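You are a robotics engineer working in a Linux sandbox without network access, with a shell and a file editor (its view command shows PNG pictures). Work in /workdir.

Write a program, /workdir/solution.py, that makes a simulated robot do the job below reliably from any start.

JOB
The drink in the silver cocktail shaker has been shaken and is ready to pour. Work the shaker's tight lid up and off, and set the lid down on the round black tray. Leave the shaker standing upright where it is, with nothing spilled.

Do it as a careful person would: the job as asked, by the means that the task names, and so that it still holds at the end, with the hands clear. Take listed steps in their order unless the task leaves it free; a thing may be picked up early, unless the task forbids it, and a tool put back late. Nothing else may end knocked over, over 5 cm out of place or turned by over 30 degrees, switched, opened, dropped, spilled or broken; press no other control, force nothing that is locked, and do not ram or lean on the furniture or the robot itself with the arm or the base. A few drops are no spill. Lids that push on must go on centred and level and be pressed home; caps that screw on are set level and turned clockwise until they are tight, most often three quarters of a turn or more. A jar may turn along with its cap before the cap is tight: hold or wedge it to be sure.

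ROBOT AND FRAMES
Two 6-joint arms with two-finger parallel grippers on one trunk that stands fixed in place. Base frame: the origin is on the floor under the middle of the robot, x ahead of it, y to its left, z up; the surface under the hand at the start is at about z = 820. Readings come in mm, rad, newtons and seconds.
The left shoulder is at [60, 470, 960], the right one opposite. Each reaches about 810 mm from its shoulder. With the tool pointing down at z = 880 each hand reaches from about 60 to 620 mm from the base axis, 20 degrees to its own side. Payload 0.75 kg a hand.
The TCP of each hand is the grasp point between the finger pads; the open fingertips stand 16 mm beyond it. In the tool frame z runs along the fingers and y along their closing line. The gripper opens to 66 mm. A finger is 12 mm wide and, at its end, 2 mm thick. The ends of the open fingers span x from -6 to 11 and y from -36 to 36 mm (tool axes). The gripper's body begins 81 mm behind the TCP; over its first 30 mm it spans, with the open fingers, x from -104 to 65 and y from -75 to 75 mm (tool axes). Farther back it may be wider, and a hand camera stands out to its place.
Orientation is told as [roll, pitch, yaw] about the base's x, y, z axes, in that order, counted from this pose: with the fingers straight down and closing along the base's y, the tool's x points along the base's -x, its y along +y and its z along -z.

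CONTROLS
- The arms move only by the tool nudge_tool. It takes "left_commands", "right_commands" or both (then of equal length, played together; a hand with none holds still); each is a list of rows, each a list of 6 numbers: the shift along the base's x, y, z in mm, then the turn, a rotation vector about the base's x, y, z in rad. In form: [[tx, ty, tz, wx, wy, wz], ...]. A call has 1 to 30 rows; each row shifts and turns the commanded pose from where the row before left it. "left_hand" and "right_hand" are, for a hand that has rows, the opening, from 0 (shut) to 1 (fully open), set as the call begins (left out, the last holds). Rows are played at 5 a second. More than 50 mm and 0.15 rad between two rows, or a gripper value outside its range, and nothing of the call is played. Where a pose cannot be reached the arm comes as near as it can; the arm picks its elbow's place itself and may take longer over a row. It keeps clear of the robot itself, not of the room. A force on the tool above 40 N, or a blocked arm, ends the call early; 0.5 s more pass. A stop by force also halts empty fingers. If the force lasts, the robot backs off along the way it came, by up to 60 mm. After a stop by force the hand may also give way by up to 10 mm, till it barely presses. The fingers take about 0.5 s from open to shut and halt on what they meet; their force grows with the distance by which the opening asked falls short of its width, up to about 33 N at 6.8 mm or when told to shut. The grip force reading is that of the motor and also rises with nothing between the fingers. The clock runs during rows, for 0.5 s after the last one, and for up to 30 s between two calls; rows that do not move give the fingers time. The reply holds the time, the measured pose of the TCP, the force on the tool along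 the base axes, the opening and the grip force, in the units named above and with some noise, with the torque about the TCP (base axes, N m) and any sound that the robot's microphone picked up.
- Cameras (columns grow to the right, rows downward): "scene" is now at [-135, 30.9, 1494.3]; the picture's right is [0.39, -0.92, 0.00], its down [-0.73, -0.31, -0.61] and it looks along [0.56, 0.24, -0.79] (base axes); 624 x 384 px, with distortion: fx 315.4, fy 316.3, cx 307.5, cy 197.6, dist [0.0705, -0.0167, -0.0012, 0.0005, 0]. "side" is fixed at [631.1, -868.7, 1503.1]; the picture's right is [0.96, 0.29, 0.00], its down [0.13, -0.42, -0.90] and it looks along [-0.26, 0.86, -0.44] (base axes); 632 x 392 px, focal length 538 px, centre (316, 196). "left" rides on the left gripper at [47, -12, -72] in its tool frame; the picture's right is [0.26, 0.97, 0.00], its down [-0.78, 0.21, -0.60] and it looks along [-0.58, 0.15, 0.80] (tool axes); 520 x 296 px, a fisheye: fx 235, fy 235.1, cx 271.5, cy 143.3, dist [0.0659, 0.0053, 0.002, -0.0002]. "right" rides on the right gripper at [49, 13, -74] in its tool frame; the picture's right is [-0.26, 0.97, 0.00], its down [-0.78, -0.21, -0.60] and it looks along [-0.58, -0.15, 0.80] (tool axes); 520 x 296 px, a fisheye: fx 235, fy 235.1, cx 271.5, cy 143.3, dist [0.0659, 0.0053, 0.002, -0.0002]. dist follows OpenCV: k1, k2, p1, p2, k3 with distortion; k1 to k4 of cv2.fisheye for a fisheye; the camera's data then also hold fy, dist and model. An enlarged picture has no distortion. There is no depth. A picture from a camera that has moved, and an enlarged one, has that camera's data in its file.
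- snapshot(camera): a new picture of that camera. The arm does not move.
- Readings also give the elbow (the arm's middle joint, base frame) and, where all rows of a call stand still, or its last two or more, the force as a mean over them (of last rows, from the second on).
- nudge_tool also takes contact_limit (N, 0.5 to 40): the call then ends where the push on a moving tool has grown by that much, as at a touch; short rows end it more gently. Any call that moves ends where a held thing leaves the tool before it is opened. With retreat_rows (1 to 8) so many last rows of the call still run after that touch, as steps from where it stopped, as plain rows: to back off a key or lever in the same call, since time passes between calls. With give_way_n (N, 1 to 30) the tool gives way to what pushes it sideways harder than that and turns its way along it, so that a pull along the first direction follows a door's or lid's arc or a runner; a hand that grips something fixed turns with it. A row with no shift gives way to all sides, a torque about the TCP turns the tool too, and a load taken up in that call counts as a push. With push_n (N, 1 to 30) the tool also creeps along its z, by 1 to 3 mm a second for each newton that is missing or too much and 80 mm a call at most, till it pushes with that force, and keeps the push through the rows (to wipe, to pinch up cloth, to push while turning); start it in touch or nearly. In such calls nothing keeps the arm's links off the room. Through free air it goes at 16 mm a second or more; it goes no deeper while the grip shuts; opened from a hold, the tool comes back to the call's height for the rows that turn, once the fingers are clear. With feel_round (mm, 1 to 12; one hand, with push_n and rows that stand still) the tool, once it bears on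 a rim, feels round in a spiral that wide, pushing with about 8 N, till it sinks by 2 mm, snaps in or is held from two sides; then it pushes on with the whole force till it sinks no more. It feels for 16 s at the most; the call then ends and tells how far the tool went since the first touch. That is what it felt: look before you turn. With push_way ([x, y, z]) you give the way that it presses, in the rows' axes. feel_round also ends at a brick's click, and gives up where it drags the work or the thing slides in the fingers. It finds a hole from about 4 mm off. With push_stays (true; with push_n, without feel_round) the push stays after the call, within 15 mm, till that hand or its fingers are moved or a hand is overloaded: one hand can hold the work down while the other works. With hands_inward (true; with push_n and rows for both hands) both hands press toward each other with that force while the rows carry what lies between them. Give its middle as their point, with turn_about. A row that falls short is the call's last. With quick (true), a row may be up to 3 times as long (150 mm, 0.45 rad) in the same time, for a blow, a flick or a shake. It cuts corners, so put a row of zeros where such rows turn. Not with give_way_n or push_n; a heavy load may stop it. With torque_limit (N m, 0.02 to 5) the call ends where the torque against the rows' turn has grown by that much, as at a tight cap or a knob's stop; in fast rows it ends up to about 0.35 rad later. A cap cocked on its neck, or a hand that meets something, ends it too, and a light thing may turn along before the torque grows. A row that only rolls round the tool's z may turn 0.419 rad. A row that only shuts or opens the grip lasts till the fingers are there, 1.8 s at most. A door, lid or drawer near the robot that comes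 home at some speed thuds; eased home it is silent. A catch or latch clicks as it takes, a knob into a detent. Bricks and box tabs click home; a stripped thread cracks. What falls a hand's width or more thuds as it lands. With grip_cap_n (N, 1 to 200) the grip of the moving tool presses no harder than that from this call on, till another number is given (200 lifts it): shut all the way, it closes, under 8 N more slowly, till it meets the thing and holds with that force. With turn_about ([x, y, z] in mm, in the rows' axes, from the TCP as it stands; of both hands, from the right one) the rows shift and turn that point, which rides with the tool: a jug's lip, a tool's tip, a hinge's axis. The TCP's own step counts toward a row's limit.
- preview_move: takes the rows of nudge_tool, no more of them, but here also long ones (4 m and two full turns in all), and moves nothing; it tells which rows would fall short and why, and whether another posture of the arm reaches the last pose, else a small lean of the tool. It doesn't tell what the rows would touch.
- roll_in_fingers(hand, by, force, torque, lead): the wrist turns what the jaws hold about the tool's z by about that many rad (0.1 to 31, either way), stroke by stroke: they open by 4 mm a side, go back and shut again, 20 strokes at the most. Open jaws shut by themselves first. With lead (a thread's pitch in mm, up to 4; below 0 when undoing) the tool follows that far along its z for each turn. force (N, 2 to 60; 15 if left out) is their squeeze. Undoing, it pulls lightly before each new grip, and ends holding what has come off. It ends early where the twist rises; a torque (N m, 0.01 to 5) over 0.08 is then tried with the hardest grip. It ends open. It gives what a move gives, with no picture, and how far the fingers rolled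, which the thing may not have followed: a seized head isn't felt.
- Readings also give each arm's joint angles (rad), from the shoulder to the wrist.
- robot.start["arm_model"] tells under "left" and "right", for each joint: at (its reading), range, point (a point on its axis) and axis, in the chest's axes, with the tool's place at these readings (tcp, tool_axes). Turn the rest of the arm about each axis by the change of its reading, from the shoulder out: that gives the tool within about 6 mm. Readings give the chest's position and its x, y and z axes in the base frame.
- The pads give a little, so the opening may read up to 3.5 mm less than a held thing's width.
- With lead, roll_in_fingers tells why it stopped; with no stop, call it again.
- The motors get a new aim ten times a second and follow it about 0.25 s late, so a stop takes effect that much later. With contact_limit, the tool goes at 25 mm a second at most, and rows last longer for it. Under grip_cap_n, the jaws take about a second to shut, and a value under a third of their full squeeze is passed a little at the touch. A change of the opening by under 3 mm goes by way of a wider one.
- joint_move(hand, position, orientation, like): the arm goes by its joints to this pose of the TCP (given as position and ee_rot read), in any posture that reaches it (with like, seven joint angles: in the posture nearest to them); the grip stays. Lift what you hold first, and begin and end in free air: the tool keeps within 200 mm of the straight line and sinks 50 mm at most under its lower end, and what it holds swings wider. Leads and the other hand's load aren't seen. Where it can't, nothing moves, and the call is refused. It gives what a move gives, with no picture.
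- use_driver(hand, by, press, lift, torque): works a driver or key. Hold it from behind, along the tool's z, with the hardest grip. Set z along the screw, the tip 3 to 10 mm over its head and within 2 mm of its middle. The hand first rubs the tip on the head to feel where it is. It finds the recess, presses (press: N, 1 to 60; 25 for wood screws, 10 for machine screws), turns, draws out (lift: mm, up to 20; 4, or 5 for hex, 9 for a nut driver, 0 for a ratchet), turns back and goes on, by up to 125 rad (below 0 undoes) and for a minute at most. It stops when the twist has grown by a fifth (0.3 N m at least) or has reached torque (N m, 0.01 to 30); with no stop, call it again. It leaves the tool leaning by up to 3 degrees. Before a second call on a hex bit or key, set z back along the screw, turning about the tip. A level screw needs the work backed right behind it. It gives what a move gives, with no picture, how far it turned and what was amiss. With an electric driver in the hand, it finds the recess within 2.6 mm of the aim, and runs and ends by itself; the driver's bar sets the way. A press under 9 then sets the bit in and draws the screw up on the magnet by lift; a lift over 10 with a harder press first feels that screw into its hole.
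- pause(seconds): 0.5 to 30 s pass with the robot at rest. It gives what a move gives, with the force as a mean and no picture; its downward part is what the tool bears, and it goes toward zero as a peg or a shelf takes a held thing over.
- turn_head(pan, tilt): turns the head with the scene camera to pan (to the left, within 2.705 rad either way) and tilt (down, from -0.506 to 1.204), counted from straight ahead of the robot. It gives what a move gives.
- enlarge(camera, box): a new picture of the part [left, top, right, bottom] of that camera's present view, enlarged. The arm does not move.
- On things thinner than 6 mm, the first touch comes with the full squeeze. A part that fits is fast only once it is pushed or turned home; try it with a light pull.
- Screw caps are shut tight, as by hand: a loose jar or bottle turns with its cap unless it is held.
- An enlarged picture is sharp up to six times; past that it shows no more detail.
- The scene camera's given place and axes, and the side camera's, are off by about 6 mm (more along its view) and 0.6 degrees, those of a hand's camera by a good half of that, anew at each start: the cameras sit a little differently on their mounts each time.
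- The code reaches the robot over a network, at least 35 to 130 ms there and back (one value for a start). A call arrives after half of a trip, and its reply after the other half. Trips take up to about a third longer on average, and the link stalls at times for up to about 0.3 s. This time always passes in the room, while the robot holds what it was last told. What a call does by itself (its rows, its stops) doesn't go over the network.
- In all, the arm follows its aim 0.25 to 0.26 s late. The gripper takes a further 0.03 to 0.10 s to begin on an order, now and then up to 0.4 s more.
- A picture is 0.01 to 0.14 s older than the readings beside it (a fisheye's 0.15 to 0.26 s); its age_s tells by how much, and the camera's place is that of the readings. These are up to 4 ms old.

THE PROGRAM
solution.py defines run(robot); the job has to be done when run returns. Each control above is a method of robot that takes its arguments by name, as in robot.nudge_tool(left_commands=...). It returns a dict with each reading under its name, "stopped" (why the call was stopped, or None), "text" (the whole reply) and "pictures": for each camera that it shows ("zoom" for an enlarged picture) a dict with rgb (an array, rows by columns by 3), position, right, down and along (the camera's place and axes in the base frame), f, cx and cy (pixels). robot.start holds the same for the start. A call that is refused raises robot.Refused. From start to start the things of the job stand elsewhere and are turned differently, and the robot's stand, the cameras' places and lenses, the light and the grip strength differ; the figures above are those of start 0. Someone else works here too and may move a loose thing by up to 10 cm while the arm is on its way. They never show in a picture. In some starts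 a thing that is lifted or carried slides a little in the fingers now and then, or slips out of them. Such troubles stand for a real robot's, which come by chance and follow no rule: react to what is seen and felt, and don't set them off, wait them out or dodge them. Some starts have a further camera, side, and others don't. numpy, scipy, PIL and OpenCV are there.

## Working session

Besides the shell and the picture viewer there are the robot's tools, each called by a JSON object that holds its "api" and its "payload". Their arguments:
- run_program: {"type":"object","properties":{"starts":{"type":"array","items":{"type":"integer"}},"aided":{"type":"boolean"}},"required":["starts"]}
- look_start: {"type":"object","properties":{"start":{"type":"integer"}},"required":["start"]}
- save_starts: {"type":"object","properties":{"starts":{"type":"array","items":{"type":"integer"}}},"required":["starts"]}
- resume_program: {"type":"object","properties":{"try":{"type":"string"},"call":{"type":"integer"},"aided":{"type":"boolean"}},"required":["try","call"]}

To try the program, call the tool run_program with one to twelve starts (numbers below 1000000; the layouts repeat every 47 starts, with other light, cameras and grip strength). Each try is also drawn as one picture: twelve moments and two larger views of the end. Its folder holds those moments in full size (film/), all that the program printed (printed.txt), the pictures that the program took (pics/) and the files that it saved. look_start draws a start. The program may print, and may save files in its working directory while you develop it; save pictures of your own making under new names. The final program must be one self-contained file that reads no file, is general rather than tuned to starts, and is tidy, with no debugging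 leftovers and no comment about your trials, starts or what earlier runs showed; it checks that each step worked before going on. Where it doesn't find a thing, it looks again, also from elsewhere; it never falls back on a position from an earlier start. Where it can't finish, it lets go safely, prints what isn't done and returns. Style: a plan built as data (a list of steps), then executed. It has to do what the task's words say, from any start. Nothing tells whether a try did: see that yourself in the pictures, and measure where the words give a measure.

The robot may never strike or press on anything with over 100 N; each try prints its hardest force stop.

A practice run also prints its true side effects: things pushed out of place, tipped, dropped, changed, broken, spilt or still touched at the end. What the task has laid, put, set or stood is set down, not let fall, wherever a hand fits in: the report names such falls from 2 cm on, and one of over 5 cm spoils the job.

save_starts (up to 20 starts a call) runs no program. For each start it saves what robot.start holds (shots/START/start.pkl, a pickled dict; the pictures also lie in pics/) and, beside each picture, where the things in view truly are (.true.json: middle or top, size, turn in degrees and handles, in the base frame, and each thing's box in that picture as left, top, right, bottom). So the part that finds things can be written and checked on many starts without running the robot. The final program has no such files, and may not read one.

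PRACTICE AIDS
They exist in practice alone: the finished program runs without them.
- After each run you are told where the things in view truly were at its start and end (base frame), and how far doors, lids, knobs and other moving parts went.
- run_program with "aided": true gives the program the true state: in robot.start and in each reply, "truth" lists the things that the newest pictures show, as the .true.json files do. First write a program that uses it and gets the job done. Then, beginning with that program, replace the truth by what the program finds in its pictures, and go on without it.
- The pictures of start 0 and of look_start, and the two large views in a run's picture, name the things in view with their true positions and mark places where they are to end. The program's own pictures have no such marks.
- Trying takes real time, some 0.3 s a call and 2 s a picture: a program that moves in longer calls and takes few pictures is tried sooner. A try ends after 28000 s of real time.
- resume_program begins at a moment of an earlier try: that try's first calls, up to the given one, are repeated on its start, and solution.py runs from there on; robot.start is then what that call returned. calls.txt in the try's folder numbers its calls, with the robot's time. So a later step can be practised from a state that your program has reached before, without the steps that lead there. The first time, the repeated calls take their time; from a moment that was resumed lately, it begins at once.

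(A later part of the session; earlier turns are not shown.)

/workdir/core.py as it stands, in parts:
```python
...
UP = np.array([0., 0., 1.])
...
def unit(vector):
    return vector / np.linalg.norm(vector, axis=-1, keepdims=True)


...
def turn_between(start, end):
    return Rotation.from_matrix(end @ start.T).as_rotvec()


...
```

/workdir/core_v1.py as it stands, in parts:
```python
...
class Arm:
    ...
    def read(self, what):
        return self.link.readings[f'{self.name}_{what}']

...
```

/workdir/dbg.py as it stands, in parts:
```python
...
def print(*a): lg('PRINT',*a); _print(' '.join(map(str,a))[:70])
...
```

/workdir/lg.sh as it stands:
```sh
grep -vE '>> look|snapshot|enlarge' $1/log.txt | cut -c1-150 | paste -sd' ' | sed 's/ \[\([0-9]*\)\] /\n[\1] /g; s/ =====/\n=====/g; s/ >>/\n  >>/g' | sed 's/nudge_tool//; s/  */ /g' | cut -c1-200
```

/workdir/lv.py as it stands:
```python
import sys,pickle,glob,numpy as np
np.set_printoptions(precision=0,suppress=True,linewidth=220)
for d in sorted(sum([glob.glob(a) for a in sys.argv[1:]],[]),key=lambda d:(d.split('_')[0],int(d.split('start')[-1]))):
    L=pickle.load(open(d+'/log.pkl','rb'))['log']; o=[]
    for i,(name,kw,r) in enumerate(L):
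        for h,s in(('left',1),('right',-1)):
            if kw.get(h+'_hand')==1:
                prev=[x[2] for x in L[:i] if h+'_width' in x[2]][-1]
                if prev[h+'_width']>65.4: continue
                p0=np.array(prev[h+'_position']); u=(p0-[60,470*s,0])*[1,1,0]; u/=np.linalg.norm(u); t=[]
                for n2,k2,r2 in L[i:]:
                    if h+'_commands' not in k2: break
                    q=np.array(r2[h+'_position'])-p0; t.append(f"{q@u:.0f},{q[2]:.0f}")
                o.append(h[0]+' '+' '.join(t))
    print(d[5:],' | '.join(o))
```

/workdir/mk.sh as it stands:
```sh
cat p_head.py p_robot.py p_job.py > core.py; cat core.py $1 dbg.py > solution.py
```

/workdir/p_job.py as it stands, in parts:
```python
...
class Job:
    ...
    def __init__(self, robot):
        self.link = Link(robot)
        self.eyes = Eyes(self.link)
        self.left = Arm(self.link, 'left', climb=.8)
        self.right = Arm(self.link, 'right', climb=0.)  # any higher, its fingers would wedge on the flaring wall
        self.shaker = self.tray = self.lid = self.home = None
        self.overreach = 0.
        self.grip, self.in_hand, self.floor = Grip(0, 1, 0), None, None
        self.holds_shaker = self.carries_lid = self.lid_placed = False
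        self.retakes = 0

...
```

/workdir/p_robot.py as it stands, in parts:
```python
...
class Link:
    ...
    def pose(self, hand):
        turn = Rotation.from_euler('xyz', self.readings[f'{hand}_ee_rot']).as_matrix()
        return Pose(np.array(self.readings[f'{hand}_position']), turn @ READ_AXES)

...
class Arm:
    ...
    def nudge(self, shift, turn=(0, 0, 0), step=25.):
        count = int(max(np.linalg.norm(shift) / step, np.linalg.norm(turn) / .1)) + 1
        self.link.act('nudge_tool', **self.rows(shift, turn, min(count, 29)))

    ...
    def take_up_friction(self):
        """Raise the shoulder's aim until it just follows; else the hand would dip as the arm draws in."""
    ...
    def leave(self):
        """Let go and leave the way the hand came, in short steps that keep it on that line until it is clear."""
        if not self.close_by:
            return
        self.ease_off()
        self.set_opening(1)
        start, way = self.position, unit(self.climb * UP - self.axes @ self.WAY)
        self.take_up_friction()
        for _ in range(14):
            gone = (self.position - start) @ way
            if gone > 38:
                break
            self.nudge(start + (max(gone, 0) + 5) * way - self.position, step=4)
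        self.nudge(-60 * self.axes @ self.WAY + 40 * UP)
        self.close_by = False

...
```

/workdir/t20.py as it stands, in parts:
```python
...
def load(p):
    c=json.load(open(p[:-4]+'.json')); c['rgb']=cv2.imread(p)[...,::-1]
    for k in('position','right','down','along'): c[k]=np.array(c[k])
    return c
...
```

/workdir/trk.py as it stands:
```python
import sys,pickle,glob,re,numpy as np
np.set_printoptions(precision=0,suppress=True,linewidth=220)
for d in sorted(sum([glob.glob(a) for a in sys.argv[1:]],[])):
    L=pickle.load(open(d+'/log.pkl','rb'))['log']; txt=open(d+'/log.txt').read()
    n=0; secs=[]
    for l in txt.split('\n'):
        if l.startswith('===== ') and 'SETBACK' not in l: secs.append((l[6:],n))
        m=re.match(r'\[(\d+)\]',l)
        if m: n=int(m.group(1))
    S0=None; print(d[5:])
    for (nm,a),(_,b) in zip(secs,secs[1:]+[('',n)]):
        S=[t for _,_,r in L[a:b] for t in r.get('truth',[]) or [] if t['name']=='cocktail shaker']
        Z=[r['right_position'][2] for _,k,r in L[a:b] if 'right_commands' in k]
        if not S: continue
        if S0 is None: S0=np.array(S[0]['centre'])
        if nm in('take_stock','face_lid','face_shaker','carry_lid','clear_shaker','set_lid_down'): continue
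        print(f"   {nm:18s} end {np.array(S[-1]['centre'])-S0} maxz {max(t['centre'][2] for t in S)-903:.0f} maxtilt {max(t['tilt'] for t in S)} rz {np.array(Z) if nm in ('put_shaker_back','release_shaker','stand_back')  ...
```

```bash
cd /workdir; python summ.py 'runs/037_*'; python lv.py 'runs/037_*' | sed 's/ | /\n      /g'; grep -h ">> grip" runs/037_*/log.txt | cut -c1-90
```

```text
037_start6 S[422 107] [ 1.4 -0.3]t0 [ 2.8 -0.6]t0 [ 1.4 -0.3]t0 dyaw-2 lid-tray[-1. 10. 20.]t0 pop[5] heard[(53, 'thud')]
    fits 25 34 13 25 23 18 18 23 29 23 23 22 18 17 12 39 30 13 42 23 29 23 26 24 25 29 26 31 12 40 23
    ===== SETBACK in clear_shaker practice drop at 300
037_start8 S[430 186] [4.1 6.9]t0 [4.6 6.1]t0 [2.9 5.1]t0 dyaw10 lid-tray[ 1.  5. 20.]t0 pop[4] heard[(55, 'thud')]
    fits 24 30 14 24 27 19 19 24 29 26 22 25 25 27 13 42 31 12 43 28 24 24 24 22 25 26 27 32 12 44 27
    ===== SETBACK in clear_shaker practice drop at 161
037_start9 S[ 512 -126] [2.4 3.2]t0 [3.8 3.4]t0 [2. 6.]t0 dyaw9 lid-tray[-4.  0. 20.]t0 pop[10] heard[]
    fits 24 28 15 26 20 19 24 22 29 21 21 21 19 16 14 44 33 15 45 6 3 18 24 23 21 19 20 21 19 34 15 44 30
        # stopped in row 3 (left hand): the force on the tool passed its limit at 40 N (the readings are from after the stop); the commanded pose is now t
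        # stopped in row 13 (left hand): the held thing left the tool; the commanded pose is now the measured one
    ===== SETBACK in clear_shaker stopped in row 13 (left hand): the held thing left the tool; the commanded pose is now the measured one
037_start18 S[331 -48] [ 4.1 -4.5]t0 [ 4.1 -4.5]t0 [ 4.1 -4.5]t0 dyaw-9 lid-tray[-6. -1. 20.]t0 pop[6] heard[]
    fits 24 29 13 23 19 16 20 25 28 27 25 24 20 28 11 30 28 27 25 24 29 14 43 34 12 42 29 30 24 24 17 18 25 27 34 12 42 31
        # stopped in row 4 (left hand): the held thing left the tool; the commanded pose is now the measured one
    ===== SETBACK in work_lid_off stopped in row 4 (left hand): the held thing left the tool; the commanded pose is now the measured one
    ===== SETBACK in clear_shaker practice drop at 348
037_start19 S[502  73] [ 2.5 -3.1]t0 [ 3.9 -3.2]t0 [ 4.7 -2.6]t0 dyaw-3 lid-tray[  5. -33.  20.]t0 pop[8] heard[]
    fits 22 29 14 24 21 21 22 21 29 25 23 21 20 21 11 41 33 12 42 4 4 23 25 27 24 22 23 25 24 33 12 41 30
    ===== SETBACK in clear_shaker practice drop at 157
037_start22 S[477  37] [3.2 3.9]t0 [3.9 3.2]t0 [4.3 7.4]t0 dyaw12 lid-tray[-3.  5. 20.]t0 pop[7] heard[(182, 'thud')]
    fits 27 30 15 28 21 21 22 25 30 27 25 23 24 25 28 15 26 19 19 23 22 30 26 27 21 20 28 13 27 26 24 22 20 25 13 48 39 15 49 28 22 22 21 19 27 27 30 38 15 49 27
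    ===== SETBACK in work_lid_off the shaker slips in the fingers
        # stopped in row 5 (left hand): the held thing left the tool; the commanded pose is now the measured one
    ===== SETBACK in work_lid_off stopped in row 5 (left hand): the held thing left the tool; the commanded pose is now the measured one
    ===== SETBACK in clear_shaker practice drop at 305
037_start6 l -0,0
      r -0,-2 -0,-2 -0,-2 -0,-2 -0,-2 0,-2 0,-2 0,-1 0,-1 1,0 -4,-5 -8,-1 -13,-3 -18,-1 -23,-2 -28,-1 -33,-3 -40,-3 -94,42
      l -0,-0 0,0 -0,0 -0,0 0,2 -2,6 -6,11 -9,15 -14,18 -16,22 -18,27 -20,32 -71,105
037_start8 l -0,-0
      r -0,-4 -1,-5 -1,-5 -0,-6 -1,-6 -1,-6 -1,-6 -1,-6 -1,-6 0,-4 0,-4 0,-3 1,-2 -4,-4 -9,-4 -14,-3 -18,-4 -24,-5 -29,-4 -34,-5 -38,-3 -97,42
      l -0,-0 -0,-0 -1,-0 -1,-0 -1,-0 -0,2 -1,8 -7,10 -9,15 -13,19 -15,24 -18,27 -21,31 -24,36 -75,109
037_start9 l 0,1 1,1 1,2 1,2 1,2 -1,2 -4,7 -9,10 -12,13 -16,16 -19,19 -23,21 -26,26 -30,30 -90,82
      r 0,0 0,2 0,2 0,2 -2,2 -7,-0 -13,1 -18,0 -22,0 -27,1 -32,0 -37,-1 -41,1 -98,45
      l 1,0 -0,-0 -0,-0 -0,-0 -0,-0 0,-0 0,1 1,6 -3,9 -9,9 -11,15 -16,17 -20,20 -23,24 -27,27 -86,80
037_start18 l 1,2 1,3 1,4 0,0 -2,4 -5,9 -8,14 -13,17 -17,20 -20,25 -23,28 -26,32 -84,91
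      l -1,-0
      r 1,2 1,2 1,2 1,4 -1,4 -7,2 -11,2 -17,2 -21,2 -26,2 -31,2 -36,2 -41,2 -98,47
      l -0,-0 -1,-0 -1,-1 -1,2 -2,8 -5,12 -9,16 -13,20 -15,24 -18,28 -20,32 -73,102
037_start19 l 0,0
      r 0,0 0,0 0,-0 0,-0 -0,-1 -0,-1 -0,-1 -0,-1 0,-0 0,0 0,0 0,1 1,2 -3,3 -8,1 -14,-0 -18,2 -24,0 -29,1 -34,1 -38,1 -43,1 -101,47
      l -1,-0 -1,-0 -1,-0 -0,0 0,3 -1,8 -7,12 -9,16 -12,20 -14,26 -16,30 -18,34 -67,110
037_start22 l -0,-1 1,0 -0,-0 -0,-1 -0,-0 -1,-0 0,0 -0,0 -0,1 -2,8 -8,8 -10,14 -15,17 -19,21 -22,25 -26,29 -81,92
      r -0,-0 -0,-0 -0,-1 -0,-1 -0,-0 -0,-0 -0,-0 -0,-0 0,1 0,1 0,1 -4,0 -8,1 -14,0 -19,1 -23,2 -29,1 -33,1 -38,2 -96,50
      l -0,-0 1,1 1,2 0,1 -5,4 -8,8 -10,12 -14,15 -17,20 -21,24 -24,28 -28,31 -85,94
      l -0,-0
      r 0,0 0,1 1,2 1,2 -3,-2 -9,1 -13,1 -18,1 -23,3 -28,1 -33,3 -38,2 -43,2 -99,51
      l -0,-0 -0,0 -1,-0 -0,0 -1,3 -0,9 -6,12 -11,16 -13,20 -15,24 -18,28 -21,33 -72,105
>> grip 37.5 1 0 cost 0.03 lid [323.1 -46.4 970.1] [ -7.   1. 100.]
>> grip 37.5 1 0 cost 0.03 lid [334.3 -55.9 978.5] [ -5.   1. 100.]
>> grip 42.5 1 0 cost 0.03 lid [331.9 -46.6 963.9] [  4.  -0. 100.]
>> grip 40.0 1 0 cost 0.02 lid [336.1 -52.9 979.4] [ -4.  -2. 100.]
>> grip 62.5 1 0 cost 0.43 lid [381.8 303.7 821.7] [  0.   1. 100.]
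>> grip 40.0 1 0 cost 0.02 lid [503.   56.6 973.5] [  2.   1. 100.]
>> grip 37.5 1 0 cost 0.02 lid [514.1  74.5 967.5] [ -3.   6. 100.]
>> grip 60.0 1 0 cost 0.59 lid [478.7 237.3 828.4] [-10.  19.  98.]
>> grip 42.5 1 0 cost 0.02 lid [474.2  42.8 973.2] [  4.  -0. 100.]
>> grip 40.0 1 0 cost 0.02 lid [478.8  43.4 969.7] [  0.  -2. 100.]
>> grip 40.0 1 0 cost 0.03 lid [471.5  47.5 975.1] [  3.   1. 100.]
>> grip 40.0 1 0 cost 0.01 lid [478.1  45.8 970.2] [ -1.  -0. 100.]
>> grip 40.0 1 0 cost 0.03 lid [470.7  52.  974.9] [  3.   1. 100.]
>> grip 37.5 1 0 cost 0.02 lid [478.8  44.8 970.1] [ -5.   4. 100.]
>> grip 62.5 1 0 cost 0.37 lid [443.1 362.1 828.3] [  2.  -1. 100.]
>> grip 42.5 1 0 cost 0.02 lid [417.6 109.7 977.2] [  3.  -1. 100.]
>> grip 40.0 1 0 cost 0.05 lid [429.3 108.  969.2] [ -4.   2. 100.]
>> grip 60.0 1 0 cost 0.35 lid [457.5 422.2 831.2] [  3.  -0. 100.]
>> grip 42.5 1 0 cost 0.02 lid [428.5 186.7 976.3] [  4.  -0. 100.]
>> grip 42.5 1 0 cost 0.02 lid [430.2 196.7 964.4] [  1.  -5. 100.]
>> grip 60.0 1 0 cost 0.42 lid [495.6 369.7 820.6] [ -5.  -5. 100.]
>> grip 22.5 1 0 cost 1.16 lid [ 517.4 -123.4  970.5] [  2.  -2. 100.]
>> grip 27.5 1 0 cost 3.94 lid [ 526.5 -102.9  945.9] [  8.  -3. 100.]
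>> grip 62.5 1 0 cost 0.12 lid [506.1 124.7 824.5] [  1. -46.  89.]
```

```bash
cd /workdir; sh mk.sh
```

```text
(no output)
```

{"api": "run_program", "payload": {"starts": [31,78,56,73,75,59,60,70], "aided": true}}

```text
start 31: the program ran to its end; ended at 423 s after 304 calls; force stops 0; side effects: none; picture: runs/038_start31/film.png
truly, at the start (base frame, mm): cocktail shaker middle [574.0, 143.0, 903.0], turned -111.0 degrees; round tray middle [577.0, 482.0, 832.0], turned -176.0 degrees; shaker lid middle [574.0, 143.0, 1005.0], turned -111.0 degrees
truly, at the end (base frame, mm): cocktail shaker middle [570.0, 150.0, 903.0], turned -105.0 degrees; round tray middle [577.0, 482.0, 832.0], turned -176.0 degrees; shaker lid middle [588.0, 437.0, 853.0], turned -131.0 degrees; sugar glass middle [480.0, 740.0, 855.0], turned -90.0 degrees; bar spoon middle [655.0, -440.0, 824.0], turned -88.0 degrees
truly, parts that move: right glass cupboard door turns from 0 (shut) to 108 (open) degrees: 0 at the start, 0 to 0 on the way, 0 at the end; ice bucket handle turns from 93 (shut) to -93 (open) degrees: 93 at the start, 93 to 93 on the way, 93 at the end
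Could not hold the shaker: the shaker stands too far from the right ar
Could not carry the lid to the tray: stopped in row 8 (left hand): the
Done: the lid is set down on the tray and the shaker stands open.

start 78: the program ran to its end; ended at 337 s after 254 calls; force stops 0; side effects: none; picture: runs/038_start78/film.png
truly, at the start (base frame, mm): cocktail shaker middle [574.0, 143.0, 903.0], turned -111.0 degrees; round tray middle [577.0, 482.0, 832.0], turned -176.0 degrees; shaker lid middle [574.0, 143.0, 1005.0], turned -111.0 degrees; shot glass middle [685.0, 200.0, 850.0], turned -90.0 degrees
truly, at the end (base frame, mm): cocktail shaker middle [569.0, 148.0, 903.0], turned -105.0 degrees; round tray middle [577.0, 482.0, 832.0], turned -176.0 degrees; shaker lid middle [563.0, 495.0, 852.0], turned -70.0 degrees; sugar glass middle [480.0, 740.0, 855.0], turned -90.0 degrees; bar spoon middle [655.0, -440.0, 824.0], turned -88.0 degrees
truly, parts that move: right glass cupboard door turns from 0 (shut) to 108 (open) degrees: 0 at the start, 0 to 0 on the way, 0 at the end; ice bucket handle turns from 93 (shut) to -93 (open) degrees: 93 at the start, 93 to 93 on the way, 93 at the end
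Could not hold the shaker: the shaker stands too far from the right ar
Done: the lid is set down on the tray and the shaker stands open.

start 56: the program ran to its end; ended at 160 s after 119 calls; force stops 0; side effects: none; picture: runs/038_start56/film.png
truly, at the start (base frame, mm): cocktail shaker middle [512.0, -126.0, 903.0], turned 106.0 degrees; round tray middle [532.0, 278.0, 832.0], turned 176.0 degrees; shaker lid middle [512.0, -126.0, 1005.0], turned 106.0 degrees; cocktail cherry middle [629.0, -252.0, 833.0], turned 60.0 degrees; cocktail cherry middle [661.0, -286.0, 833.0], turned 110.0 degrees; cocktail cherry middle [629.0, -184.0, 833.0], turned -40.0 degrees; garnish dish middle [645.0, -220.0, 835.0], turned -88.0 degrees; cocktail cherry middle [661.0, -218.0, 833.0], turned 10.0 degrees; bar spoon middle [605.0, -540.0, 824.0], turned -88.0 degrees; muddler middle [665.0, -520.0, 834.0], turned -93.0 degrees; cocktail cherry middle [661.0, -150.0, 833.0], turned -90.0 degrees; shot glass middle [635.0, 23.0, 850.0], turned -90.0 degrees; shot glass middle [635.0, -57.0, 850.0], turned -90.0 degrees
truly, at the end (base frame, mm): cocktail shaker middle [514.0, -120.0, 903.0], turned 113.0 degrees; round tray middle [532.0, 278.0, 832.0], turned 176.0 degrees; sugar glass middle [430.0, 563.0, 855.0], turned -90.0 degrees; shaker lid middle [508.0, 271.0, 852.0], turned 140.0 degrees; bar spoon middle [605.0, -540.0, 824.0], turned -88.0 degrees; teaspoon middle [575.0, 563.0, 827.0], turned -10.0 degrees; muddler middle [665.0, -520.0, 834.0], turned -93.0 degrees; ice bucket handle middle [546.0, 821.0, 987.0], turned to 93.0 degrees (shut 93.0, open -93.0); cocktail glass middle [720.0, 563.0, 890.0], turned -90.0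 degrees; cocktail cherry middle [629.0, -252.0, 833.0], turned 60.0 degrees
truly, parts that move: ice bucket handle turns from 93 (shut) to -93 (open) degrees: 93 at the start, 93 to 93 on the way, 93 at the end; right glass cupboard door turns from 0 (shut) to 108 (open) degrees: 0 at the start, 0 to 0 on the way, 0 at the end
Done: the lid is set down on the tray and the shaker stands open.

start 73: the program ran to its end; ended at 146 s after 112 calls; force stops 0; side effects: none; picture: runs/038_start73/film.png
truly, at the start (base frame, mm): cocktail shaker middle [409.0, -111.0, 903.0], turned -39.0 degrees; round tray middle [552.0, 302.0, 832.0], turned -176.0 degrees; shaker lid middle [409.0, -111.0, 1005.0], turned -39.0 degrees; cocktail cherry middle [629.0, -202.0, 833.0], turned 60.0 degrees; cocktail cherry middle [661.0, -236.0, 833.0], turned 110.0 degrees; cocktail cherry middle [629.0, -134.0, 833.0], turned -40.0 degrees; garnish dish middle [645.0, -170.0, 835.0], turned -88.0 degrees; cocktail cherry middle [661.0, -168.0, 833.0], turned 10.0 degrees; bar spoon middle [605.0, -490.0, 824.0], turned -88.0 degrees; cocktail cherry middle [661.0, -100.0, 833.0], turned -90.0 degrees; muddler middle [665.0, -470.0, 834.0], turned -93.0 degrees; shot glass middle [635.0, 73.0, 850.0], turned -90.0 degrees; shot glass middle [635.0, -7.0, 850.0], turned -90.0 degrees
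truly, at the end (base frame, mm): cocktail shaker middle [410.0, -108.0, 903.0], turned -37.0 degrees; round tray middle [552.0, 302.0, 832.0], turned -176.0 degrees; sugar glass middle [430.0, 613.0, 855.0], turned -90.0 degrees; shaker lid middle [533.0, 312.0, 852.0], turned -3.0 degrees; bar spoon middle [605.0, -490.0, 824.0], turned -88.0 degrees; teaspoon middle [575.0, 613.0, 827.0], turned -10.0 degrees; muddler middle [665.0, -470.0, 834.0], turned -93.0 degrees; cocktail glass middle [720.0, 613.0, 890.0], turned -90.0 degrees
truly, parts that move: right glass cupboard door turns from 0 (shut) to 108 (open) degrees: 0 at the start, 0 to 0 on the way, 0 at the end
Done: the lid is set down on the tray and the shaker stands open.

start 75: the program ran to its end; ended at 152 s after 115 calls; force stops 0; side effects: none; picture: runs/038_start75/film.png
truly, at the start (base frame, mm): cocktail shaker middle [420.0, 189.0, 903.0], turned -9.0 degrees; round tray middle [499.0, 448.0, 832.0], turned 86.0 degrees; shaker lid middle [420.0, 189.0, 1005.0], turned -9.0 degrees; bar spoon middle [555.0, -440.0, 824.0], turned -88.0 degrees; sugar glass middle [436.0, 700.0, 855.0], turned -90.0 degrees; shot glass middle [641.0, 160.0, 850.0], turned -90.0 degrees
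truly, at the end (base frame, mm): cocktail shaker middle [429.0, 191.0, 903.0], turned -18.0 degrees; round tray middle [499.0, 448.0, 832.0], turned 86.0 degrees; shaker lid middle [483.0, 463.0, 852.0], turned 15.0 degrees; bar spoon middle [555.0, -440.0, 824.0], turned -88.0 degrees; sugar glass middle [436.0, 700.0, 855.0], turned -90.0 degrees; muddler middle [615.0, -420.0, 834.0], turned -93.0 degrees; jigger middle [580.0, -685.0, 864.0], turned -90.0 degrees
Done: the lid is set down on the tray and the shaker stands open.

start 59: the program ran to its end; ended at 146 s after 114 calls; force stops 0; side effects: none; picture: runs/038_start59/film.png
truly, at the start (base frame, mm): cocktail shaker middle [589.0, 47.0, 903.0], turned 102.0 degrees; round tray middle [598.0, 336.0, 832.0], turned -175.0 degrees; shaker lid middle [589.0, 47.0, 1005.0], turned 102.0 degrees
truly, at the end (base frame, mm): cocktail shaker middle [589.0, 48.0, 903.0], turned 98.0 degrees; round tray middle [598.0, 336.0, 832.0], turned -175.0 degrees; sugar glass middle [480.0, 597.0, 855.0], turned -90.0 degrees; shaker lid middle [599.0, 365.0, 852.0], turned 127.0 degrees; bar spoon middle [655.0, -490.0, 824.0], turned -88.0 degrees; teaspoon middle [625.0, 597.0, 827.0], turned -10.0 degrees
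truly, parts that move: right glass cupboard door turns from 0 (shut) to 108 (open) degrees: 0 at the start, 0 to 0 on the way, 0 at the end
Done: the lid is set down on the tray and the shaker stands open.

start 60: the program ran to its end; ended at 172 s after 128 calls; force stops 0; side effects: none; picture: runs/038_start60/film.png
truly, at the start (base frame, mm): cocktail shaker middle [501.0, -122.0, 903.0], turned 97.0 degrees; round tray middle [653.0, 233.0, 832.0], turned -3.0 degrees; shaker lid middle [501.0, -122.0, 1005.0], turned 97.0 degrees
truly, at the end (base frame, mm): cocktail shaker middle [504.0, -121.0, 903.0], turned 96.0 degrees; round tray middle [653.0, 233.0, 832.0], turned -3.0 degrees; sugar glass middle [480.0, 550.0, 855.0], turned -90.0 degrees; teaspoon middle [625.0, 550.0, 827.0], turned -10.0 degrees; bar spoon middle [655.0, -540.0, 824.0], turned -88.0 degrees; ice bucket handle middle [596.0, 821.0, 987.0], turned to 93.0 degrees (shut 93.0, open -93.0); tongs middle [460.0, 765.0, 835.0], turned -87.0 degrees
truly, parts that move: ice bucket handle turns from 93 (shut) to -93 (open) degrees: 93 at the start, 93 to 93 on the way, 93 at the end; right glass cupboard door turns from 0 (shut) to 108 (open) degrees: 0 at the start, 0 to 0 on the way, 0 at the end
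Done: the lid is set down on the tray and the shaker stands open.

start 70: the program ran to its end; ended at 157 s after 120 calls; force stops 0; side effects: none; picture: runs/038_start70/film.png
truly, at the start (base frame, mm): cocktail shaker middle [559.0, -79.0, 903.0], turned 129.0 degrees; round tray middle [585.0, 322.0, 832.0], turned -96.0 degrees; shaker lid middle [559.0, -79.0, 1005.0], turned 129.0 degrees; cocktail cherry middle [679.0, -202.0, 833.0], turned 60.0 degrees; cocktail cherry middle [679.0, -134.0, 833.0], turned -40.0 degrees
truly, at the end (base frame, mm): cocktail shaker middle [564.0, -78.0, 903.0], turned 119.0 degrees; round tray middle [585.0, 322.0, 832.0], turned -96.0 degrees; sugar glass middle [480.0, 620.0, 855.0], turned -90.0 degrees; shaker lid middle [618.0, 358.0, 852.0], turned 155.0 degrees; bar spoon middle [655.0, -490.0, 824.0], turned -88.0 degrees; teaspoon middle [625.0, 620.0, 827.0], turned -10.0 degrees; muddler middle [715.0, -470.0, 834.0], turned -93.0 degrees
truly, parts that move: right glass cupboard door turns from 0 (shut) to 108 (open) degrees: 0 at the start, 0 to 0 on the way, 0 at the end
Done: the lid is set down on the tray and the shaker stands open.
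```

```bash
cd /workdir; python summ.py 'runs/038_*'; python lv.py 'runs/038_*' | sed 's/ | /\n      /g' | grep ' r '; python trk.py 'runs/038_start31' 'runs/038_start78' | cut -c1-200
```

```text
038_start31 S[574 143] [0. 0.]t0 [-34.6   2.3]t0 [2.8 7.6]t0 dyaw6 lid-tray[ 11. -45.  21.]t122 pop[6] heard[]
    fits 23 31 15 26 20 18 22 22 24 32 16 27 29 28 22 19 21 31 19 26 21 20 21 23 23 27 26 23 28 19 9 41 28 11 39 7 5 22 30 24 22 24 18 22 20 28 11 41 6 8 12 29 25 21 22 10 29 31 13 42 7 9
    ===== SETBACK in hold_shaker the shaker stands too far from the right arm
        # stopped in row 8 (left hand): the held thing left the tool; the commanded pose is now the measured one
    ===== SETBACK in carry_lid stopped in row 8 (left hand): the held thing left the tool; the commanded pose is now the measured one
038_start56 S[ 512 -126] [2.4 3.2]t0 [4.6 2.8]t0 [5.2 3.6]t0 dyaw7 lid-tray[-24.  -7.  20.]t0 pop[8] heard[]
    fits 24 28 15 26 23 19 20 24 29 23 22 19 22 16 18 35 14 43 30
038_start59 S[589  47] [0. 0.]t0 [1.4 0. ]t0 [0.7 0.7]t0 dyaw-4 lid-tray[ 1. 29. 20.]t0 pop[6] heard[]
    fits 25 28 14 25 21 19 19 21 27 22 23 22 17 20 22 30 13 41 27
038_start60 S[ 501 -122] [ 2.2 -0.5]t0 [ 3.  -1.1]t0 [ 3.  -1.1]t0 dyaw-1 lid-tray[ 5. -3. 20.]t0 pop[8] heard[]
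    fits 19 14 6 7 5 6 25 17 22 21 21 20 23 29 26 22 20 19 15 15 26 12 38 28
038_start70 S[559 -79] [ 3.3 -3.9]t0 [ 4.7 -3.7]t0 [ 4.6 -2.3]t0 dyaw-10 lid-tray[33. 36. 20.]t0 pop[8] heard[]
    fits 26 31 17 28 19 18 20 23 29 26 19 16 19 20 17 33 13 46 21
038_start73 S[ 409 -111] [0.7 0.7]t0 [2.1 0.7]t0 [2.8 1.4]t0 dyaw2 lid-tray[-19.  10.  20.]t0 pop[6] heard[]
    fits 22 27 11 18 23 23 21 18 31 29 26 23 24 17 19 32 13 40 30
038_start75 S[420 189] [ 6.9 -6.5]t0 [ 7.4 -7.3]t0 [ 6.1 -6.9]t0 dyaw-9 lid-tray[-16.  15.  20.]t0 pop[4] heard[]
    fits 23 28 13 24 22 19 20 22 28 25 26 21 20 22 25 30 13 41 28
038_start78 S[574 143] [0. 0.]t0 [-39.6   2.1]t0 [0.6 7. ]t0 dyaw6 lid-tray[-14.  13.  20.]t0 pop[5] heard[]
    fits 24 29 14 26 21 21 23 23 23 28 13 28 26 25 20 18 23 32 16 26 21 23 22 24 27 27 25 21 22 17 20 27 13 40 28 12 29 29 23 20 10 27 28 12 42 29
    ===== SETBACK in hold_shaker the shaker stands too far from the right arm
      r 1,2 1,2 2,6 -3,-5 -10,-5 -15,3 -19,2 -25,3 -30,2 -35,2 -39,2 -97,49
      r -0,-1 0,-1 1,1 -4,-5 -10,-5 -15,-5 -22,-6 -28,-7 -33,-3 -38,-2 -43,-2 -100,45
      r 0,0 0,-0 0,-0 0,-0 -0,-0 -0,-1 -0,-0 -0,-0 0,2 -3,2 -7,0 -13,1 -19,-0 -23,1 -28,1 -33,-0 -39,-0 -95,44
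      r -0,-3 -0,-3 -0,-4 -0,-3 -0,-4 -0,-4 -0,-3 -0,-3 -0,-3 -1,-3 -0,-2 -0,-2 -0,-2 0,-1 -4,-1 -9,-2 -13,-2 -19,-3 -24,-2 -29,-1 -34,-2 -39,-2 -98,44
      r 1,1 0,1 0,0 0,0 0,0 0,0 0,0 1,1 1,2 1,5 -2,4 -7,2 -11,2 -16,2 -20,3 -24,4 -28,5 -30,6 -32,7 -35,9 -37,11 -38,14 -115,-8
      r -0,-1 -0,-1 -0,-1 -1,-1 -1,-2 -1,-2 -1,-1 -1,-1 -1,-1 -1,0 0,4 -4,2 -8,0 -14,-0 -18,0 -23,0 -28,0 -34,-0 -38,-0 -42,1 -100,45
      r 0,0 -0,0 0,0 -0,0 -1,-0 0,1 0,2 -4,2 -8,0 -13,1 -18,1 -22,1 -28,1 -32,1 -38,0 -42,2 -100,47
      r -0,-1 -0,-0 -0,-1 -0,-1 -0,-1 -0,-1 -0,-1 -0,-1 -0,-1 -0,-0 -0,-0 -0,0 0,1 -5,-3 -9,1 -14,0 -19,-1 -23,1 -29,0 -34,0 -39,0 -95,47
      r 0,0 -0,-3 -0,-3 -1,-4 -0,-3 0,-3 0,-2 0,-2 0,-3 0,-2 0,-1 1,-1 2,1 1,2 -4,0 -9,0 -13,1 -19,0 -24,0 -29,-0 -34,-1 -39,0 -96,46
      r 0,0 0,-0 0,0 0,1 0,1 1,2 0,1 0,1 1,3 -5,-7 -10,-2 -15,0 -20,-0 -25,0 -30,1 -35,-1 -40,-0 -97,45
038_start31
   hold_shaker        end [0. 0. 0.] maxz 0 maxtilt 0 rz 
   stand_back         end [0. 0. 0.] maxz 0 maxtilt 0 rz [850. 850. 849. 849. 849. 850. 850. 850. 851. 851. 852. 847. 847. 847. 850. 849. 848. 849. 848. 892.]
   grip_lid           end [0. 0. 0.] maxz 0 maxtilt 0 rz 
   bring_shaker_near  end [-21. -31.   0.] maxz 7 maxtilt 2 rz 
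   hold_shaker        end [-25. -26.   0.] maxz 0 maxtilt 0 rz 
   grip_lid           end [-24. -25.   0.] maxz 0 maxtilt 0 rz 
   work_lid_off       end [-25. -26.   0.] maxz 0 maxtilt 1 rz 
   stand_back         end [-25. -26.   0.] maxz 0 maxtilt 0 rz []
   release_shaker     end [-25. -26.   0.] maxz 0 maxtilt 0 rz [848. 851. 851. 854. 843. 844. 851. 851. 851. 850. 851. 850. 897.]
   find_loose_lid     end [-25. -26.   0.] maxz 0 maxtilt 0 rz 
   grip_lid           end [-25. -26.   0.] maxz 0 maxtilt 0 rz 
   lift_lid           end [-25. -26.   0.] maxz 0 maxtilt 0 rz 
   find_loose_lid     end [-25. -26.   0.] maxz 0 maxtilt 0 rz 
   put_shaker_back    end [-4.  7.  0.] maxz 0 maxtilt 0 rz [876. 858. 858. 854. 856. 856. 856. 856. 856. 856. 856. 849. 848. 848. 849. 844. 844. 843. 843. 842. 846. 847. 847. 894.]
   find_loose_lid     end [-4.  7.  0.] maxz 0 maxtilt 0 rz 
038_start78
   hold_shaker        end [0. 0. 0.] maxz 0 maxtilt 0 rz 
   stand_back         end [0. 0. 0.] maxz 0 maxtilt 0 rz [853. 852. 851. 851. 850. 850. 851. 851. 850. 851. 852. 852. 853. 856. 851. 852. 851. 853. 851. 852. 852. 852. 896.]
   grip_lid           end [0. 0. 0.] maxz 0 maxtilt 0 rz 
   bring_shaker_near  end [-24. -33.   0.] maxz 9 maxtilt 2 rz 
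   hold_shaker        end [-26. -29.   0.] maxz 0 maxtilt 0 rz 
   grip_lid           end [-27. -29.   0.] maxz 0 maxtilt 0 rz 
   work_lid_off       end [-28. -29.   0.] maxz 0 maxtilt 1 rz 
   release_shaker     end [-26. -30.   0.] maxz 0 maxtilt 0 rz [851. 851. 848. 848. 848. 848. 848. 849. 849. 848. 849. 850. 850. 852. 853. 851. 851. 852. 851. 851. 851. 850. 851. 897.]
   put_shaker_back    end [-5.  5.  0.] maxz 0 maxtilt 0 rz [872. 872. 860. 860. 856. 857. 857. 857. 857. 858. 858. 858. 851. 851. 851. 851. 852. 852. 852. 852. 852. 854. 844. 849. 851. 851. 851. 852.
```

```bash
cd /workdir; python lv.py 'runs/038_*' | grep -n -e '-115,-8' | cut -c1-30; d=$(python lv.py 'runs/038_*' | grep -e '-115,-8' | cut -d' ' -f1); sh lg.sh runs/$d | grep -A30 release_shaker | cut -c1-190
```

```text
4:038_start60 l 0,0 0,0 -0,-0 
===== release_shaker
[96] t=130.2 r c[ 0.3 -0.1 0. ] p[ 499.5 -118.7 842.7] F[0.4 0. 6.9] w63.3 g22.8 q[ -0. -32. -5.]
[97] t=131.8 r c[0. 0. 0.] p[ 500. -118.5 843.6] F[-0.3 0.4 6. ] w66.0 g0.1 q[ -0. -33. -5.]
[98] t=132.9 r c[0.5 0.4 2.9] p[ 499.9 -118.6 843.4] F[-0.5 -0.7 0.5] w66.0 g0.0 q[ -0. -33. -5.]
[99] t=133.9 r c[0.5 0.4 2.9] p[ 499.9 -118.6 843.2] F[-1.5 -2.3 0. ] w66.0 g0.2 q[ -0. -33. -5.]
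[100] t=134.9 r c[0.5 0.4 2.9] p[ 500. -118.7 843.2] F[-0.8 -1.4 -1. ] w66.0 g0.1 q[ -0. -33. -5.]
[101] t=136.0 r c[0.5 0.4 2.9] p[ 499.8 -118.8 842.9] F[ 0.7 0.3 -4.7] w66.0 g0.1 q[ -0. -32. -5.]
[102] t=137.0 r c[0.5 0.4 2.9] p[ 499.8 -118.7 842.9] F[ 1.4 0.2 -5.4] w66.0 g0.1 q[ -0. -32. -5.]
[103] t=138.1 r c[0.5 0.4 2.9] p[ 500. -118.7 843.2] F[ 1.7 0.5 -6. ] w66.0 g0.1 q[ 0. -32. -5.]
[104] t=139.1 r c[0.5 0.4 2.9] p[ 500.1 -118.6 843.3] F[ 0.9 0.4 -9.9] w66.0 g0.0 q[ 0. -32. -5.]
[105] t=140.2 r c[0.5 0.4 2.9] p[ 500.4 -118.3 844.6] F[ 5.3 4.9 -8.9] w66.0 g0.1 q[ 0. -32. -5.]
[106] t=141.2 r c[0.5 0.4 2.9] p[ 500.8 -118.1 847.9] F[ 4.3 1.7 -10.9] w66.0 g0.0 q[ 0. -32. -5.]
[107] t=142.5 r c[-4.6 -3.7 -4.4] p[ 498.3 -119.9 846.4] F[10.4 8.2 -9.4] w66.0 g0.0 q[ 0. -33. -5.]
[108] t=143.7 r c[-3.7 -3.3 -2.9] p[ 494.3 -123. 844.3] F[10.3 7.5 -8.7] w66.0 g0.0 q[ 0. -34. -5.]
[109] t=145.0 r c[-3.6 -3.5 -0.9] p[ 491.1 -125.7 844.7] F[10.6 7.7 -8.2] w66.0 g0.0 q[ 0. -36. -5.]
[110] t=146.2 r c[-3.6 -3.5 -1.4] p[ 487.5 -128.7 844.9] F[10.7 9.5 -8.4] w66.0 g0.0 q[ 0. -36. -5.]
[111] t=147.4 r c[-3.5 -3.5 -1.7] p[ 483.8 -131.6 845.4] F[ 9.4 8.3 -6.7] w66.0 g0.1 q[ 0. -37. -5.]
[112] t=148.7 r c[-3.4 -3.7 -2.3] p[ 480.8 -134. 846.3] F[10.8 9.5 -5.7] w66.0 g0.1 q[ 0. -38. -5.]
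[113] t=149.9 r c[-3.3 -3.8 -3.2] p[ 478.4 -136.5 847.3] F[10.9 10. -3.9] w66.0 g0.0 q[ -0. -40. -5.]
[114] t=151.2 r c[-3.5 -3.5 -4.3] p[ 476.4 -138.6 848.3] F[10. 10.5 -0.3] w66.0 g0.0 q[ -0. -41. -4.]
[115] t=152.4 r c[-3.6 -3.3 -5.4] p[ 476. -141.2 849.8] F[13. 10. 4.3] w66.0 g0.1 q[ 1. -43. -5.]
[116] t=153.9 r c[-4.7 -2. -6.9] p[ 474. -142.3 851.7] F[12.7 10.7 9.1] w66.0 g0.0 q[ 0. -44. -5.]
[117] t=155.3 r c[-4.4 -2.3 -8.8] p[ 472.4 -143.7 853.9] F[12. 7.5 19.9] w66.0 g0.0 q[ 0. -46. -5.]
[118] t=157.0 r c[ -4.4 -2.3 -11.1] p[ 471.6 -144.4 857. ] F[10. 5.3 30.4] w66.0 g0.1 q[ 1. -49. -5.]
[119] t=158.4 r c[-45.5 -38. 30.5] p[ 410.5 -192.1 834.7] F[ 5.3 6.2 -10.3] w66.0 g0.0 q[ 0. -52. -5.]
===== stand_back
===== take_stock
[120] joint_move t=160.8 l c[ 367.4 350. 1160. ] p[ 371.3 348.8 1148.1] F[ 5.8 -3. -3.2] w66.0 g0.0 q[-0. 56. -0.]
[121] joint_move t=162.1 l c[ 390. 470. 1160.] p[ 393. 468.8 1147.7] F[ 2.4 -1.1 -8.3] w66.0 g0.0 q[-0. 57. 0.] T shaker[504.0, -121.0, 903.0] y96.0 t0
[122] joint_move t=165.0 r c[ 318.7 -265.1 1160. ] p[ 321. -262.6 1146.9] F[ 0.9 3.8 -7.1] w66.0 g0.0 q[ 0. 56. -0.]
[123] joint_move t=166.6 r c[ 390. -470. 1160.] p[ 392.9 -468. 1148.3] F[ 6.4 -0.3 0.8] w66.0 g0.0 q[-0. 57. -0.]
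```

```bash
cd /workdir; python - <<'EOF'
s=open('p_robot.py').read()
s=s.replace('''        start, way = self.position, unit(self.climb * UP - self.axes @ self.WAY)
        self.take_up_friction()
        for _ in range(14):
            gone = (self.position - start) @ way
            if gone > 38:
                break
            self.nudge(start + (max(gone, 0) + 5) * way - self.position, step=4)
        self.nudge(-60 * self.axes @ self.WAY + 40 * UP)
''','''        start, axes = self.link.pose(self.name)
        way = unit(self.climb * UP - axes @ self.WAY)
        self.take_up_friction()
        for _ in range(12):
            gone = (self.position - start) @ way
            if gone > 38:
                break
            self.nudge(start + (max(gone, 0) + 5) * way - self.position, turn_between(self.axes, axes), step=4)
        self.nudge(-60 * axes @ self.WAY + 40 * UP)
''')
open('p_robot.py','w').write(s)
s=open('p_job.py').read()
s=s.replace("climb=0.)  # any higher, its fingers would wedge on the flaring wall","climb=.12)  # much higher, its fingers would wedge on the flaring wall")
open('p_job.py','w').write(s)
EOF
sh mk.sh
cat > lv2.py <<'EOF'
import sys,pickle,glob,numpy as np
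np.set_printoptions(precision=0,suppress=True,linewidth=220)
for d in sorted(sum([glob.glob(a) for a in sys.argv[1:]],[]),key=lambda d:(d.split('_')[0],int(d.split('start')[-1]))):
    L=pickle.load(open(d+'/log.pkl','rb'))['log']
    for i,(name,kw,r) in enumerate(L):
        for h,s in(('left',1),('right',-1)):
            if kw.get(h+'_hand')==1:
                prev=[x[2] for x in L[:i] if h+'_width' in x[2]][-1]
                if prev[h+'_width']>65.4: continue
                p0=np.array(prev[h+'_position']); u=(p0-[60,470*s,0])*[1,1,0]; u/=np.linalg.norm(u); t=[]; F=[]; n=0; lat=[]
                for n2,k2,r2 in L[i:]:
                    if h+'_commands' not in k2: break
                    q=np.array(r2[h+'_position'])-p0; F.append(r2[h+'_force'][2]); lat.append(abs(np.cross(u,q)[2]))
                    if q@u<-1.5 or t: t.append(f"{q@u:.0f},{q[2]:.0f}")
                    else: n+=1; last=q[2]
                print(d[5:],h[0],f"z{p0[2]:.0f} w{prev[h+'_width']} n{n} {last:.0f} |",' '.join(t),f"| Fz {max(F):.0f} lat {max(lat[:-1] or [0]):.1f}")
EOF
```

```text
(no output)
```

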